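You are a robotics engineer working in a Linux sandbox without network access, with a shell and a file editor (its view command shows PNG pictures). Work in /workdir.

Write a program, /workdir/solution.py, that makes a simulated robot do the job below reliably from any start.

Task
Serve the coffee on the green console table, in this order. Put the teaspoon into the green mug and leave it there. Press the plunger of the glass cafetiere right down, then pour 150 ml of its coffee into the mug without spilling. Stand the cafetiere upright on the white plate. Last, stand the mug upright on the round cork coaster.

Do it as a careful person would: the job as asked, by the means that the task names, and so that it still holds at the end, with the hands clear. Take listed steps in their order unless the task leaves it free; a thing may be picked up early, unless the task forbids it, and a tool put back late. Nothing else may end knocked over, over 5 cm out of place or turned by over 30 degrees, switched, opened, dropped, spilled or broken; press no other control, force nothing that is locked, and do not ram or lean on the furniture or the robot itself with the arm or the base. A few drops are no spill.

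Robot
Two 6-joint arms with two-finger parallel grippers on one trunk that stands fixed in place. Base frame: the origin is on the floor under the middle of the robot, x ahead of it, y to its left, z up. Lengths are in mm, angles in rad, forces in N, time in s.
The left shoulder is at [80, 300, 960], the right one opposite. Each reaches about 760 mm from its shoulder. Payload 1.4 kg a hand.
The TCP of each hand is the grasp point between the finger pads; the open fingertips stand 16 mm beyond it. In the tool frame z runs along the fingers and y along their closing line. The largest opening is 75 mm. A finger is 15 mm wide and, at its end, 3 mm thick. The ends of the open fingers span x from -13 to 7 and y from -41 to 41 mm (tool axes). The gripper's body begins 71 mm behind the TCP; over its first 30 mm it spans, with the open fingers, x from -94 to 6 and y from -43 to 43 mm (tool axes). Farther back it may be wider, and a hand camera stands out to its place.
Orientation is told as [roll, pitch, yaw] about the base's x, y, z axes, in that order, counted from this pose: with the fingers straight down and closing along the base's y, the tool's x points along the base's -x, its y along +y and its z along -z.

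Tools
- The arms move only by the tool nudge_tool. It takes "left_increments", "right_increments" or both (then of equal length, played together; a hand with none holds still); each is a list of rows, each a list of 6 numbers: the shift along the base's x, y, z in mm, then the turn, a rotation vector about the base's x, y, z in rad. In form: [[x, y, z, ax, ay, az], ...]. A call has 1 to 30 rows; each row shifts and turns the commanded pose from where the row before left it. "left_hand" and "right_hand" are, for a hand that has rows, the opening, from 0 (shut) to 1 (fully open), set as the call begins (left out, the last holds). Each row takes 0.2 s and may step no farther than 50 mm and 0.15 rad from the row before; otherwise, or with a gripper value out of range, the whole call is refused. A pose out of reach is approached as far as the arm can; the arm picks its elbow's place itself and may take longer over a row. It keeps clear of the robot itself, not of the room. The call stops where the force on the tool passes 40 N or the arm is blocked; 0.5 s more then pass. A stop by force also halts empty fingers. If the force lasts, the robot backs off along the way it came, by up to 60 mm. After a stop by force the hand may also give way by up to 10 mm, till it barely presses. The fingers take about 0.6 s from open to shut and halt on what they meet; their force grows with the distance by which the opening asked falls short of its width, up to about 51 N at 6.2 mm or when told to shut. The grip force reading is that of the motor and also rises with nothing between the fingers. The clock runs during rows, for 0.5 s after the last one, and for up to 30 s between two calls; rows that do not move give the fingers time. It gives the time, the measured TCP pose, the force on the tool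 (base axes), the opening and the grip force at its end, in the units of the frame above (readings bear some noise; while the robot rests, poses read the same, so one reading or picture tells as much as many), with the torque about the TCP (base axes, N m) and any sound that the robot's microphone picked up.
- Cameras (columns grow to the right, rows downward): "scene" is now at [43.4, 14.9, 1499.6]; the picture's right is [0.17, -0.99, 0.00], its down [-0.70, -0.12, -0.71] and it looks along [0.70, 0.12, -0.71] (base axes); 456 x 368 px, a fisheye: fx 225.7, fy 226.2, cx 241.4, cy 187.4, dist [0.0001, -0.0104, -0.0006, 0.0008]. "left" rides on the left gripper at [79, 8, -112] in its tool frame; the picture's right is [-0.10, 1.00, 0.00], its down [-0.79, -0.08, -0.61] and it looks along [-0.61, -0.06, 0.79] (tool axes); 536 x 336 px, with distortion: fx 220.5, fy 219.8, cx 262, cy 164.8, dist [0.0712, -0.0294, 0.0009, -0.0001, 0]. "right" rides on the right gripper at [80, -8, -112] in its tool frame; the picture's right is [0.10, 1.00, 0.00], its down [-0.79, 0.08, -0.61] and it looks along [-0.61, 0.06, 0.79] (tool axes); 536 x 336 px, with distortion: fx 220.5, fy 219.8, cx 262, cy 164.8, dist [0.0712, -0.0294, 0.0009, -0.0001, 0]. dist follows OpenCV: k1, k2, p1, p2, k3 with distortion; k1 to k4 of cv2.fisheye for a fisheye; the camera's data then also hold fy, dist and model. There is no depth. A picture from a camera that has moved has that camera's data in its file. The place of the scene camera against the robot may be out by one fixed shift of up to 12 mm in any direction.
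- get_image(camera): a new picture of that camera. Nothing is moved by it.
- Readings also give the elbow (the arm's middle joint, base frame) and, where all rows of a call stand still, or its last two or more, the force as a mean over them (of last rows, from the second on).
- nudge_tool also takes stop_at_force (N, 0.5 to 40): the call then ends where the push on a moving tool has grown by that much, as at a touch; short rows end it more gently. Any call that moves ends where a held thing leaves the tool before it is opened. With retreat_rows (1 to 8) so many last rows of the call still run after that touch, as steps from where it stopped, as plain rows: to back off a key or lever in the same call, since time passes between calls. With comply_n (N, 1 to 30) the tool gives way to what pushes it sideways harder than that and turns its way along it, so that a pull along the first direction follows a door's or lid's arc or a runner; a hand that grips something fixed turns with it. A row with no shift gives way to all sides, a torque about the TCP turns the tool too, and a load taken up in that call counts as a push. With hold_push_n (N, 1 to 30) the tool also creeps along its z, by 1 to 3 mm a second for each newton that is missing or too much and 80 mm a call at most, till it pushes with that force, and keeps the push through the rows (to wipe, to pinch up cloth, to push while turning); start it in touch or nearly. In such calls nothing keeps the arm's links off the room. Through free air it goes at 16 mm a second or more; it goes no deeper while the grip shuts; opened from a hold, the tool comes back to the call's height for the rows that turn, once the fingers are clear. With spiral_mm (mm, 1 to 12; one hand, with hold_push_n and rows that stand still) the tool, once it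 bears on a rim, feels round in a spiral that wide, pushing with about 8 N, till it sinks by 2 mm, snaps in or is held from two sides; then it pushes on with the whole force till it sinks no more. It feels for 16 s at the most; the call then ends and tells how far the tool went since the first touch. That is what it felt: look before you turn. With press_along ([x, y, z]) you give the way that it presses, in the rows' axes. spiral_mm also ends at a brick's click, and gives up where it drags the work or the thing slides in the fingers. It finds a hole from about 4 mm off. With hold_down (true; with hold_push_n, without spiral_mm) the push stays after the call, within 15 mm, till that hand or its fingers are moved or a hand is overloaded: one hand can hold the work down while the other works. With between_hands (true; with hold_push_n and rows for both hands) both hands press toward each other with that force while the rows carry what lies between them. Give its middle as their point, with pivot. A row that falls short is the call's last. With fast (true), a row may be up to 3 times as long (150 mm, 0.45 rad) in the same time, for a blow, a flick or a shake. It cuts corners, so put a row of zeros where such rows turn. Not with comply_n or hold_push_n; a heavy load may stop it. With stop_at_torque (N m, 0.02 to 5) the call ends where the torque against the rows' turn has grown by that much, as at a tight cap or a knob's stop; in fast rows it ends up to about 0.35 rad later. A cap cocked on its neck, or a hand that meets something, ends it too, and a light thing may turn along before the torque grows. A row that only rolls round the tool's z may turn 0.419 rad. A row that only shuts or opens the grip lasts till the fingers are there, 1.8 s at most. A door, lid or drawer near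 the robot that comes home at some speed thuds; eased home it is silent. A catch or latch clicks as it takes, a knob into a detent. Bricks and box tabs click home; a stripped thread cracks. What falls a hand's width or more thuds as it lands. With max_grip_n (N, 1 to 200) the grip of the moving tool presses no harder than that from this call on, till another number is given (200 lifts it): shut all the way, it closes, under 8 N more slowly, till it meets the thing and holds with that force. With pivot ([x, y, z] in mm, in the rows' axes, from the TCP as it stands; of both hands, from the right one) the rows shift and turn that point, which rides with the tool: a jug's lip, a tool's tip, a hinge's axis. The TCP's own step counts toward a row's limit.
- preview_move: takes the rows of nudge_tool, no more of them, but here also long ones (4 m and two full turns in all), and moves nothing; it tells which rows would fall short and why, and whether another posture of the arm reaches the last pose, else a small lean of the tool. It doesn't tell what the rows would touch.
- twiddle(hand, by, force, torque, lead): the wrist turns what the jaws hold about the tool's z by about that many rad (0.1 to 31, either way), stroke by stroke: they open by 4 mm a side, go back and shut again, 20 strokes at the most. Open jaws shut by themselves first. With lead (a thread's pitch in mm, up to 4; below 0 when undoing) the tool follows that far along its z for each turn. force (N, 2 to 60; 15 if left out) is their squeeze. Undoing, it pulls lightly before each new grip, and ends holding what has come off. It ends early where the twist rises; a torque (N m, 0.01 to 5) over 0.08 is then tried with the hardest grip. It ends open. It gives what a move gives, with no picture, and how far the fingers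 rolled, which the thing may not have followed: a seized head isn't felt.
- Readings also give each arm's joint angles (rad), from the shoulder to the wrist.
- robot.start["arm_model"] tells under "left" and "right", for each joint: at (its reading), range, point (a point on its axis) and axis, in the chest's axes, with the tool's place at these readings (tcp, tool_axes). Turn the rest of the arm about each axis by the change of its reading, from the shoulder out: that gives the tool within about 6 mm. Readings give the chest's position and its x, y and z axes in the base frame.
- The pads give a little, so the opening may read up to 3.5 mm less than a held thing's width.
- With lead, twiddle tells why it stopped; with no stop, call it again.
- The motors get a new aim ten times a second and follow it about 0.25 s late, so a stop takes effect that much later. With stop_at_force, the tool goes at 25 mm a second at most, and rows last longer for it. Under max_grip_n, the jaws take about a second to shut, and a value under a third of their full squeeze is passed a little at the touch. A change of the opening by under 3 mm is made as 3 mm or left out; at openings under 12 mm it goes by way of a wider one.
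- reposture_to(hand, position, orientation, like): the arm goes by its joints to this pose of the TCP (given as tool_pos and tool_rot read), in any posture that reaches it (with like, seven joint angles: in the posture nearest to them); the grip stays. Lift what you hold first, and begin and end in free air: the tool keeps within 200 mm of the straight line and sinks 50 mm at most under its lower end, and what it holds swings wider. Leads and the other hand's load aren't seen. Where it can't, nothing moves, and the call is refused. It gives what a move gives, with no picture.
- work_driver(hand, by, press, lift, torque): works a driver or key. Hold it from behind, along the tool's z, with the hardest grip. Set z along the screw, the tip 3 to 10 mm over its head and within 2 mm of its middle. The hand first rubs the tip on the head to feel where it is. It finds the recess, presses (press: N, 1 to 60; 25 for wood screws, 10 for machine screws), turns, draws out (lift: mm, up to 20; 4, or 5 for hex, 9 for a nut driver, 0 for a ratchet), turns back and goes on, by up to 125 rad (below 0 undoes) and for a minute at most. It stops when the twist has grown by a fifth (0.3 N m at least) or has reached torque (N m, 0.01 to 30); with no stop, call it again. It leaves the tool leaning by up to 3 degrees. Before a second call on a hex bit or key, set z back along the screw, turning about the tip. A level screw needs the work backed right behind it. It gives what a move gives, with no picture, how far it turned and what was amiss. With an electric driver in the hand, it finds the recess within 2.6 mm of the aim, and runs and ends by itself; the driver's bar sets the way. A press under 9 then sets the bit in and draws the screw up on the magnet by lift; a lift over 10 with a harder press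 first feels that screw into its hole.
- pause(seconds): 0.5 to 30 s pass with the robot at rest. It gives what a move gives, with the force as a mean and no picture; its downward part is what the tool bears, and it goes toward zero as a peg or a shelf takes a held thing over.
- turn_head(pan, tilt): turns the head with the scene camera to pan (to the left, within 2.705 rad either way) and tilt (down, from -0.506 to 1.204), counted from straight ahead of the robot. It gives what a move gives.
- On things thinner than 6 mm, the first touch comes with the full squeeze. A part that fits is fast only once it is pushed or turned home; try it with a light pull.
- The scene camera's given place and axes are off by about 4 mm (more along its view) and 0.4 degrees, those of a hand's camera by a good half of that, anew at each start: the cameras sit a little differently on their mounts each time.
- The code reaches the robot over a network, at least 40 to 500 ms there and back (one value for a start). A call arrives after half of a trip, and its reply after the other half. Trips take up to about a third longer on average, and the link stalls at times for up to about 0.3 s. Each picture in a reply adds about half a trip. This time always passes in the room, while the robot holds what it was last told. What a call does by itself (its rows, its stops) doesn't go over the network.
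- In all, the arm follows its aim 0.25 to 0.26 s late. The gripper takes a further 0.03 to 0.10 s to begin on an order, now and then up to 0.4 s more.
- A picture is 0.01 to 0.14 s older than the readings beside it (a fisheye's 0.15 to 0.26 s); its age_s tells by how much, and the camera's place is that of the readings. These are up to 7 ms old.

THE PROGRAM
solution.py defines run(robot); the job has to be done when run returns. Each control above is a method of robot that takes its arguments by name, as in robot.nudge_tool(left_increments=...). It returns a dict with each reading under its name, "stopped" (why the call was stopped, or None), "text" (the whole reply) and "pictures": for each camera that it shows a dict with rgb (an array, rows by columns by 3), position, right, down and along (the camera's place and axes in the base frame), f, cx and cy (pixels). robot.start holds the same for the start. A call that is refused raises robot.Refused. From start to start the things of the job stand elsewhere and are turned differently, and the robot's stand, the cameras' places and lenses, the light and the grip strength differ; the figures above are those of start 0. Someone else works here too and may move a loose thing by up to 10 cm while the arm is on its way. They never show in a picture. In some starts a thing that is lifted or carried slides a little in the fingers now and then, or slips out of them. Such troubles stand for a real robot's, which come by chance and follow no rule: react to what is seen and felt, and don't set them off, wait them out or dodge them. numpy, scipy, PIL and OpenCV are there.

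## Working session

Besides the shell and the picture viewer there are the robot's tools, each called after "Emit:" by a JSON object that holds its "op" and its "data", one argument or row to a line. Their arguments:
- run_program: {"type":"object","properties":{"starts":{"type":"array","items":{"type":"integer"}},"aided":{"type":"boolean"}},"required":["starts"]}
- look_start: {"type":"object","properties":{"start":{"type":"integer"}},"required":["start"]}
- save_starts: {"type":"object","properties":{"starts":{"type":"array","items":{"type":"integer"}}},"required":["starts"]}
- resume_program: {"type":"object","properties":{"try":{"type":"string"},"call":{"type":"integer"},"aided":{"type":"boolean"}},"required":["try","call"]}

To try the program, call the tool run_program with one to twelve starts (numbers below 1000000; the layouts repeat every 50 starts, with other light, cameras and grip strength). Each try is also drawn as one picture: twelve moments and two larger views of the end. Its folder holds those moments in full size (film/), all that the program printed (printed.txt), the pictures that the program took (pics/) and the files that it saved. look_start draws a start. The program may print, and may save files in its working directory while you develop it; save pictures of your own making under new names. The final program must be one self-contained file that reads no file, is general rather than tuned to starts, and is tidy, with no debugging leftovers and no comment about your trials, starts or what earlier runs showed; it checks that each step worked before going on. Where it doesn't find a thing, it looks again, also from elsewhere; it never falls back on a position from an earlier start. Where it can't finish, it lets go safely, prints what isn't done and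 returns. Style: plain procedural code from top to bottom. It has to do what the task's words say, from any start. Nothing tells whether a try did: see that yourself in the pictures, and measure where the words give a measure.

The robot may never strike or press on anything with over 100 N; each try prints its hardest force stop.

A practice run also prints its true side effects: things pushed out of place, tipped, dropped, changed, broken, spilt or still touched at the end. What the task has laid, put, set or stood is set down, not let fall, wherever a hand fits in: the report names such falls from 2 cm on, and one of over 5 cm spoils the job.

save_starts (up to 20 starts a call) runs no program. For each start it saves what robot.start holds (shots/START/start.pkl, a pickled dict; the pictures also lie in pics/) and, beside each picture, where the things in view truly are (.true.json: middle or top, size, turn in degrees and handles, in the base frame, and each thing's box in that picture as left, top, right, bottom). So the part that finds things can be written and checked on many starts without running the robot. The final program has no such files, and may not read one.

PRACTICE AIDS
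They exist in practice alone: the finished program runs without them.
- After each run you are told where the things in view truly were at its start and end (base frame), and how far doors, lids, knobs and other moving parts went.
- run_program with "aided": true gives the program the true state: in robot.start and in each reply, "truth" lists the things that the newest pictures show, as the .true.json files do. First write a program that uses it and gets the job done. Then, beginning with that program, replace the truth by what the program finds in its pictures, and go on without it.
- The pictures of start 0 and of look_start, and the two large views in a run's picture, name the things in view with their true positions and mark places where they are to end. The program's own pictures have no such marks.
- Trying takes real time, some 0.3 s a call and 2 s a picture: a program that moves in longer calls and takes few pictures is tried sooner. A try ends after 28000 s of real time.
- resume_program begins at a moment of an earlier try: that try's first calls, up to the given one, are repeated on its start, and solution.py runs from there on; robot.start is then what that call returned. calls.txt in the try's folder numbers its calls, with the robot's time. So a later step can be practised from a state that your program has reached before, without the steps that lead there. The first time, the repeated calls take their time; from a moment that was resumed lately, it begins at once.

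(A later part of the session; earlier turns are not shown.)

Emit:
{"op": "run_program", "data": {
  "starts": [143,114,100,102,119,108,144,123]
}}

```text
start 143: the program ran to its end; ended at 345 s after 135 calls; force stops 0; side effects: none; picture: runs/030_start143/film.png
truly, at the start (base frame, mm): teaspoon middle [599.0, 56.0, 919.0], turned 13.0 degrees; green mug middle [539.0, 183.0, 962.0], turned 81.0 degrees; cafetiere plunger middle [531.0, -96.0, 1115.0], slid to 0.2 (shut 0.0, open 118.0); cafetiere middle [512.0, -116.0, 996.0], turned -134.0 degrees; side plate middle [528.0, -365.0, 922.0], turned -92.0 degrees; coaster middle [706.0, 266.0, 915.0], turned 167.0 degrees; middle console drawer middle [597.0, -190.0, 808.0], slid to 0.0 (shut 0.0, open 270.0); left console drawer middle [597.0, 126.0, 808.0], slid to 0.0 (shut 0.0, open 270.0); right console drawer middle [597.0, -507.0, 808.0], slid to 0.0 (shut 0.0, open 270.0); cafetiere lid middle [531.0, -96.0, 1094.0], turned -134.0 degrees
truly, at the end (base frame, mm): teaspoon middle [656.0, 46.0, 919.0], turned 13.0 degrees; green mug middle [504.0, 98.0, 962.0], turned 83.0 degrees; cafetiere plunger middle [531.0, -96.0, 1115.0], slid to 0.2 (shut 0.0, open 118.0); cafetiere middle [512.0, -116.0, 996.0], turned -134.0 degrees; side plate middle [528.0, -365.0, 922.0], turned -92.0 degrees; coaster middle [706.0, 266.0, 915.0], turned 167.0 degrees; cafetiere lid middle [531.0, -96.0, 1094.0], turned -134.0 degrees; right console drawer middle [597.0, -507.0, 808.0], slid to 0.0 (shut 0.0, open 270.0); blender dial middle [691.0, -618.0, 986.0], turned to 0.0 degrees (shut 0.0, open 90.0)
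truly, parts that move: cafetiere plunger slides from 0 (shut) to 118 (open) mm: 0.2 at the start, 0.2 to 0.2 on the way, 0.2 at the end; middle console drawer slides from 0 (shut) to 270 (open) mm: 0 at the start, 0 to 0 on the way, 0 at the end; left console drawer slides from 0 (shut) to 270 (open) mm: 0 at the start, 0 to 0 on the way, 0 at the end; right console drawer slides from 0 (shut) to 270 (open) mm: 0 at the start, 0 to 0 on the way, 0 at the end; blender dial turns from 0 (shut) to 90 (open) degrees: 0 at the start, 0 to 0 on the way, 0 at the end
Not done: the teaspoon is not in the mug; the plunger is not pressed down; the 150 ml are not poured; the cafetiere is not on the plate; the mug is not on the coaster.

start 114: the program ran to its end; ended at 382 s after 215 calls; force stops 0; side effects: none; picture: runs/030_start114/film.png
truly, at the start (base frame, mm): teaspoon middle [480.0, 30.0, 919.0], turned -90.0 degrees; green mug middle [595.0, 57.0, 962.0], turned 154.0 degrees; cafetiere plunger middle [670.0, -102.0, 1115.0], slid to 0.2 (shut 0.0, open 118.0); cafetiere middle [643.0, -98.0, 996.0], turned 172.0 degrees; side plate middle [549.0, -342.0, 922.0], turned -177.0 degrees; coaster middle [603.0, 272.0, 915.0], turned -27.0 degrees; middle console drawer middle [597.0, -190.0, 808.0], slid to 0.0 (shut 0.0, open 270.0); left console drawer middle [597.0, 126.0, 808.0], slid to 0.0 (shut 0.0, open 270.0); right console drawer middle [597.0, -507.0, 808.0], slid to 0.0 (shut 0.0, open 270.0)
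truly, at the end (base frame, mm): teaspoon middle [617.0, 267.0, 984.0], turned 179.0 degrees; green mug middle [586.0, 279.0, 968.0], turned 149.0 degrees; cafetiere plunger middle [551.0, -346.0, 1004.0], slid to 118.0 (shut 0.0, open 118.0); cafetiere middle [569.0, -367.0, 1002.0], turned -50.0 degrees; side plate middle [549.0, -342.0, 922.0], turned -177.0 degrees; coaster middle [603.0, 271.0, 915.0], turned -27.0 degrees; cafetiere lid middle [551.0, -346.0, 1100.0], turned -49.0 degrees; right console drawer middle [597.0, -507.0, 808.0], slid to 0.0 (shut 0.0, open 270.0)
truly, parts that move: cafetiere plunger slides from 0 (shut) to 118 (open) mm: 0.2 at the start, 0.2 to 118 on the way, 118 at the end; middle console drawer slides from 0 (shut) to 270 (open) mm: 0 at the start, 0 to 0 on the way, 0 at the end; left console drawer slides from 0 (shut) to 270 (open) mm: 0 at the start, 0 to 0 on the way, 0 at the end; right console drawer slides from 0 (shut) to 270 (open) mm: 0 at the start, 0 to 0 on the way, 0 at the end; blender dial turns from 0 (shut) to 90 (open) degrees: 0 at the start, 0 to 0 on the way, 0 at the end; blender rotor turns from 0 (shut) to 360 (open) degrees: -0 at the start, -0 to -0 on the way, -0 at the end

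start 100: the program ran to its end; ended at 316 s after 189 calls; force stops 0; side effects: none; picture: runs/030_start100/film.png
truly, at the start (base frame, mm): teaspoon middle [416.0, 47.0, 919.0], turned 84.0 degrees; green mug middle [620.0, 174.0, 962.0], turned -12.0 degrees; cafetiere plunger middle [584.0, -28.0, 1115.0], slid to 0.2 (shut 0.0, open 118.0); cafetiere middle [586.0, -56.0, 996.0], turned -86.0 degrees; side plate middle [484.0, -310.0, 922.0], turned -84.0 degrees; coaster middle [450.0, 291.0, 915.0], turned -129.0 degrees; right console drawer middle [547.0, -457.0, 808.0], slid to 0.0 (shut 0.0, open 270.0); left console drawer middle [547.0, 176.0, 808.0], slid to 0.0 (shut 0.0, open 270.0); middle console drawer middle [547.0, -140.0, 808.0], slid to 0.0 (shut 0.0, open 270.0); blender dial middle [641.0, -568.0, 986.0], turned to 0.0 degrees (shut 0.0, open 90.0); colander middle [590.0, 195.0, 604.0], turned -145.0 degrees; mixing bowl middle [590.0, 195.0, 578.0], turned -180.0 degrees
truly, at the end (base frame, mm): teaspoon middle [449.0, 299.0, 982.0], turned -135.0 degrees; green mug middle [462.0, 301.0, 968.0], turned 25.0 degrees; cafetiere plunger middle [486.0, -313.0, 1004.0], slid to 118.0 (shut 0.0, open 118.0); cafetiere middle [509.0, -329.0, 1002.0], turned -35.0 degrees; side plate middle [484.0, -310.0, 922.0], turned -84.0 degrees; coaster middle [450.0, 291.0, 915.0], turned -129.0 degrees; cafetiere lid middle [486.0, -313.0, 1100.0], turned -35.0 degrees; right console drawer middle [547.0, -457.0, 808.0], slid to 0.0 (shut 0.0, open 270.0); blender dial middle [641.0, -568.0, 986.0], turned to 0.0 degrees (shut 0.0, open 90.0); grey cookbook middle [730.0, -440.0, 1054.0], turned -180.0 degrees;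 black cookbook middle [732.0, -400.0, 1058.0], turned -180.0 degrees; red cookbook middle [734.0, -360.0, 1051.0], turned -180.0 degrees; white cookbook middle [737.0, -326.0, 1041.0], turned -180.0 degrees
truly, parts that move: cafetiere plunger slides from 0 (shut) to 118 (open) mm: 0.2 at the start, 0.2 to 118 on the way, 118 at the end; right console drawer slides from 0 (shut) to 270 (open) mm: 0 at the start, 0 to 0 on the way, 0 at the end; left console drawer slides from 0 (shut) to 270 (open) mm: 0 at the start, 0 to 0 on the way, 0 at the end; middle console drawer slides from 0 (shut) to 270 (open) mm: 0 at the start, 0 to 0 on the way, 0 at the end; blender dial turns from 0 (shut) to 90 (open) degrees: 0 at the start, 0 to 0 on the way, 0 at the end; blender rotor turns from 0 (shut) to 360 (open) degrees: -0 at the start, -0 to -0 on the way, -0 at the end

start 102: the program ran to its end; ended at 420 s after 236 calls; force stops 0; side effects: none; picture: runs/030_start102/film.png
truly, at the start (base frame, mm): teaspoon middle [491.0, -104.0, 919.0], turned 48.0 degrees; green mug middle [565.0, 100.0, 962.0], turned -109.0 degrees; cafetiere plunger middle [629.0, -110.0, 1115.0], slid to 0.2 (shut 0.0, open 118.0); cafetiere middle [640.0, -85.0, 996.0], turned 67.0 degrees; side plate middle [534.0, -325.0, 922.0], turned -169.0 degrees; coaster middle [633.0, 302.0, 915.0], turned 63.0 degrees; middle console drawer middle [597.0, -190.0, 808.0], slid to 0.0 (shut 0.0, open 270.0); left console drawer middle [597.0, 126.0, 808.0], slid to 0.0 (shut 0.0, open 270.0); right console drawer middle [597.0, -507.0, 808.0], slid to 0.0 (shut 0.0, open 270.0); cafetiere lid middle [629.0, -110.0, 1094.0], turned 67.0 degrees
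truly, at the end (base frame, mm): teaspoon middle [646.0, 304.0, 986.0], turned 169.0 degrees; green mug middle [612.0, 309.0, 968.0], turned 160.0 degrees; cafetiere plunger middle [533.0, -330.0, 1004.0], slid to 118.0 (shut 0.0, open 118.0); cafetiere middle [554.0, -347.0, 1002.0], turned -39.0 degrees; side plate middle [534.0, -325.0, 922.0], turned -169.0 degrees; coaster middle [633.0, 302.0, 915.0], turned 63.0 degrees; cafetiere lid middle [533.0, -330.0, 1100.0], turned -40.0 degrees; right console drawer middle [597.0, -507.0, 808.0], slid to 0.0 (shut 0.0, open 270.0)
truly, parts that move: cafetiere plunger slides from 0 (shut) to 118 (open) mm: 0.2 at the start, 0.2 to 118 on the way, 118 at the end; middle console drawer slides from 0 (shut) to 270 (open) mm: 0 at the start, 0 to 0 on the way, 0 at the end; left console drawer slides from 0 (shut) to 270 (open) mm: 0 at the start, 0 to 0 on the way, 0 at the end; right console drawer slides from 0 (shut) to 270 (open) mm: 0 at the start, 0 to 0 on the way, 0 at the end; blender dial turns from 0 (shut) to 90 (open) degrees: 0 at the start, 0 to 0 on the way, 0 at the end; blender rotor turns from 0 (shut) to 360 (open) degrees: -0 at the start, -0 to -0 on the way, -0 at the end

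start 119: the program ran to its end; ended at 444 s after 222 calls; force stops 0; side effects: none; picture: runs/030_start119/film.png
truly, at the start (base frame, mm): teaspoon middle [468.0, 17.0, 919.0], turned -85.0 degrees; green mug middle [579.0, 86.0, 962.0], turned -172.0 degrees; cafetiere plunger middle [603.0, -68.0, 1115.0], slid to 0.2 (shut 0.0, open 118.0); cafetiere middle [623.0, -87.0, 996.0], turned -44.0 degrees; side plate middle [539.0, -324.0, 922.0], turned -113.0 degrees; coaster middle [497.0, 289.0, 915.0], turned -130.0 degrees; middle console drawer middle [597.0, -190.0, 808.0], slid to 0.0 (shut 0.0, open 270.0); left console drawer middle [597.0, 126.0, 808.0], slid to 0.0 (shut 0.0, open 270.0); right console drawer middle [597.0, -507.0, 808.0], slid to 0.0 (shut 0.0, open 270.0); cafetiere lid middle [603.0, -68.0, 1094.0], turned -44.0 degrees
truly, at the end (base frame, mm): teaspoon middle [516.0, 287.0, 985.0], turned -163.0 degrees; green mug middle [490.0, 305.0, 968.0], turned 123.0 degrees; cafetiere plunger middle [540.0, -328.0, 1004.0], slid to 118.0 (shut 0.0, open 118.0); cafetiere middle [562.0, -344.0, 1002.0], turned -37.0 degrees; side plate middle [539.0, -324.0, 922.0], turned -113.0 degrees; coaster middle [497.0, 289.0, 915.0], turned -130.0 degrees; cafetiere lid middle [540.0, -328.0, 1100.0], turned -38.0 degrees; right console drawer middle [597.0, -507.0, 808.0], slid to 0.0 (shut 0.0, open 270.0)
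truly, parts that move: cafetiere plunger slides from 0 (shut) to 118 (open) mm: 0.2 at the start, 0.2 to 118 on the way, 118 at the end; middle console drawer slides from 0 (shut) to 270 (open) mm: 0 at the start, 0 to 0 on the way, 0 at the end; left console drawer slides from 0 (shut) to 270 (open) mm: 0 at the start, 0 to 0 on the way, 0 at the end; right console drawer slides from 0 (shut) to 270 (open) mm: 0 at the start, 0 to 0 on the way, 0 at the end; blender dial turns from 0 (shut) to 90 (open) degrees: 0 at the start, 0 to 0 on the way, 0 at the end; blender rotor turns from 0 (shut) to 360 (open) degrees: -0 at the start, -0 to -0 on the way, -0 at the end

start 108: the program ran to its end; ended at 398 s after 207 calls; force stops 0; side effects: none; picture: runs/030_start108/film.png
truly, at the start (base frame, mm): teaspoon middle [432.0, 249.0, 919.0], turned 102.0 degrees; green mug middle [597.0, 184.0, 962.0], turned -21.0 degrees; cafetiere plunger middle [552.0, 0.0, 1115.0], slid to 0.2 (shut 0.0, open 118.0); cafetiere middle [553.0, 28.0, 996.0], turned 88.0 degrees; side plate middle [490.0, -263.0, 922.0], turned 79.0 degrees; coaster middle [460.0, 424.0, 915.0], turned -33.0 degrees; left console drawer middle [547.0, 226.0, 808.0], slid to 0.0 (shut 0.0, open 270.0); fork middle [598.0, 227.0, 798.0], turned -180.0 degrees; middle console drawer middle [547.0, -90.0, 808.0], slid to 0.0 (shut 0.0, open 270.0); right console drawer middle [547.0, -407.0, 808.0], slid to 0.0 (shut 0.0, open 270.0); colander middle [590.0, 245.0, 604.0], turned -145.0 degrees; cafetiere lid middle [552.0, 0.0, 1094.0], turned 88.0 degrees; mixing bowl middle [590.0, 245.0, 578.0], turned -180.0 degrees; blender dial middle [641.0, -518.0, 986.0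], turned to 0.0 degrees (shut 0.0, open 90.0)
truly, at the end (base frame, mm): teaspoon middle [480.0, 440.0, 987.0], turned -141.0 degrees; green mug middle [483.0, 430.0, 968.0], turned 14.0 degrees; cafetiere plunger middle [495.0, -258.0, 1004.0], slid to 118.0 (shut 0.0, open 118.0); cafetiere middle [518.0, -273.0, 1002.0], turned -32.0 degrees; side plate middle [490.0, -263.0, 922.0], turned 79.0 degrees; coaster middle [460.0, 424.0, 915.0], turned -33.0 degrees; cafetiere lid middle [495.0, -258.0, 1100.0], turned -32.0 degrees; blender dial middle [641.0, -518.0, 986.0], turned to 0.0 degrees (shut 0.0, open 90.0); right console drawer middle [547.0, -407.0, 808.0], slid to 0.0 (shut 0.0, open 270.0); left console drawer middle [547.0, 226.0, 808.0], slid to 0.0 (shut 0.0, open 270.0); grey cookbook middle [730.0, -390.0, 1054.0], turned -180.0 degrees; black cookbook middle [732.0, -350.0, 1058.0], turned -180.0 degrees; red cookbook middle [734.0, -310.0, 1051.0], turned -180.0 degrees; blender jug middle [710.0, -524.0, 1195.0], turned -168.0 degrees; blender rotor middle [738.0, -518.0, 1099.0], turned to -0.0 degrees (shut 0.0, open 360.0)
truly, parts that move: cafetiere plunger slides from 0 (shut) to 118 (open) mm: 0.2 at the start, 0.2 to 118 on the way, 118 at the end; left console drawer slides from 0 (shut) to 270 (open) mm: 0 at the start, 0 to 0 on the way, 0 at the end; middle console drawer slides from 0 (shut) to 270 (open) mm: 0 at the start, 0 to 0 on the way, 0 at the end; right console drawer slides from 0 (shut) to 270 (open) mm: 0 at the start, 0 to 0 on the way, 0 at the end; blender dial turns from 0 (shut) to 90 (open) degrees: 0 at the start, 0 to 0 on the way, 0 at the end; blender rotor turns from 0 (shut) to 360 (open) degrees: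 -0 at the start, -0 to -0 on the way, -0 at the end

start 144: the program ran to its end; ended at 410 s after 219 calls; force stops 0; side effects: none; picture: runs/030_start144/film.png
truly, at the start (base frame, mm): teaspoon middle [542.0, 177.0, 919.0], turned 17.0 degrees; green mug middle [685.0, 141.0, 962.0], turned -87.0 degrees; cafetiere plunger middle [570.0, 0.0, 1115.0], slid to 0.2 (shut 0.0, open 118.0); cafetiere middle [570.0, -28.0, 996.0], turned -90.0 degrees; side plate middle [531.0, -302.0, 922.0], turned -75.0 degrees; coaster middle [533.0, 299.0, 915.0], turned 56.0 degrees; left console drawer middle [597.0, 226.0, 808.0], slid to 0.0 (shut 0.0, open 270.0); right console drawer middle [597.0, -407.0, 808.0], slid to 0.0 (shut 0.0, open 270.0); fork middle [648.0, 227.0, 798.0], turned -180.0 degrees; middle console drawer middle [597.0, -90.0, 808.0], slid to 0.0 (shut 0.0, open 270.0); colander middle [640.0, 245.0, 604.0], turned -145.0 degrees; cafetiere lid middle [570.0, 0.0, 1094.0], turned -90.0 degrees
truly, at the end (base frame, mm): teaspoon middle [518.0, 308.0, 979.0], turned -48.0 degrees; green mug middle [547.0, 302.0, 968.0], turned -2.0 degrees; cafetiere plunger middle [537.0, -304.0, 1004.0], slid to 118.0 (shut 0.0, open 118.0); cafetiere middle [560.0, -319.0, 1002.0], turned -33.0 degrees; side plate middle [531.0, -302.0, 922.0], turned -75.0 degrees; coaster middle [533.0, 299.0, 915.0], turned 56.0 degrees; cafetiere lid middle [537.0, -304.0, 1100.0], turned -33.0 degrees; right console drawer middle [597.0, -407.0, 808.0], slid to 0.0 (shut 0.0, open 270.0); blender dial middle [691.0, -518.0, 986.0], turned to 0.0 degrees (shut 0.0, open 90.0); left console drawer middle [597.0, 226.0, 808.0], slid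 to 0.0 (shut 0.0, open 270.0)
truly, parts that move: cafetiere plunger slides from 0 (shut) to 118 (open) mm: 0.2 at the start, 0.2 to 118 on the way, 118 at the end; left console drawer slides from 0 (shut) to 270 (open) mm: 0 at the start, 0 to 0 on the way, 0 at the end; right console drawer slides from 0 (shut) to 270 (open) mm: 0 at the start, 0 to 0 on the way, 0 at the end; middle console drawer slides from 0 (shut) to 270 (open) mm: 0 at the start, 0 to 0 on the way, 0 at the end; blender dial turns from 0 (shut) to 90 (open) degrees: 0 at the start, 0 to 0 on the way, 0 at the end; blender rotor turns from 0 (shut) to 360 (open) degrees: -0 at the start, -0 to -0 on the way, -0 at the end

start 123: the program ran to its end; ended at 324 s after 170 calls; force stops 0; side effects: none; picture: runs/030_start123/film.png
truly, at the start (base frame, mm): teaspoon middle [501.0, 162.0, 919.0], turned 84.0 degrees; green mug middle [671.0, 191.0, 962.0], turned 8.0 degrees; cafetiere plunger middle [603.0, 43.0, 1115.0], slid to 0.2 (shut 0.0, open 118.0); cafetiere middle [620.0, 21.0, 996.0], turned -53.0 degrees; side plate middle [550.0, -305.0, 922.0], turned 169.0 degrees; coaster middle [507.0, 414.0, 915.0], turned -31.0 degrees; left console drawer middle [597.0, 226.0, 808.0], slid to 0.0 (shut 0.0, open 270.0); right console drawer middle [597.0, -407.0, 808.0], slid to 0.0 (shut 0.0, open 270.0); fork middle [648.0, 227.0, 798.0], turned -180.0 degrees; middle console drawer middle [597.0, -90.0, 808.0], slid to 0.0 (shut 0.0, open 270.0); cafetiere lid middle [603.0, 43.0, 1094.0], turned -53.0 degrees; colander middle [640.0, 245.0, 604.0], turned -145.0 degrees
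truly, at the end (base frame, mm): teaspoon middle [523.0, 414.0, 982.0], turned -155.0 degrees; green mug middle [533.0, 420.0, 968.0], turned 14.0 degrees; cafetiere plunger middle [549.0, -302.0, 1004.0], slid to 118.0 (shut 0.0, open 118.0); cafetiere middle [571.0, -319.0, 1002.0], turned -37.0 degrees; side plate middle [550.0, -305.0, 922.0], turned 169.0 degrees; coaster middle [507.0, 414.0, 915.0], turned -31.0 degrees; cafetiere lid middle [549.0, -302.0, 1100.0], turned -37.0 degrees; right console drawer middle [597.0, -407.0, 808.0], slid to 0.0 (shut 0.0, open 270.0); blender dial middle [691.0, -518.0, 986.0], turned to 0.0 degrees (shut 0.0, open 90.0); left console drawer middle [597.0, 226.0, 808.0], slid to 0.0 (shut 0.0, open 270.0)
truly, parts that move: cafetiere plunger slides from 0 (shut) to 118 (open) mm: 0.2 at the start, 0.2 to 118 on the way, 118 at the end; left console drawer slides from 0 (shut) to 270 (open) mm: 0 at the start, 0 to 0 on the way, 0 at the end; right console drawer slides from 0 (shut) to 270 (open) mm: 0 at the start, 0 to 0 on the way, 0 at the end; middle console drawer slides from 0 (shut) to 270 (open) mm: 0 at the start, 0 to 0 on the way, 0 at the end; blender dial turns from 0 (shut) to 90 (open) degrees: 0 at the start, 0 to 0 on the way, 0 at the end; blender rotor turns from 0 (shut) to 360 (open) degrees: -0 at the start, -0 to -0 on the way, -0 at the end
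```

```bash
cd /workdir; wc -l src/*.py; ls runs | tail -20
```

```text
   21 src/collect.py
   88 src/dev.py
  180 src/p1.py
  376 src/p2.py
  205 src/p3.py
  423 src/p4.py
  357 src/p5.py
  182 src/p6.py
   48 src/p9.py
    3 src/x0.py
   15 src/x1.py
   31 src/x2.py
 1929 total
023_start5
024_start14
024_start2
024_start40
025_start2
026_start5
027_start2
028_start5
029_start0
029_start14
029_start40
029_start43
030_start100
030_start102
030_start108
030_start114
030_start119
030_start123
030_start143
030_start144
```

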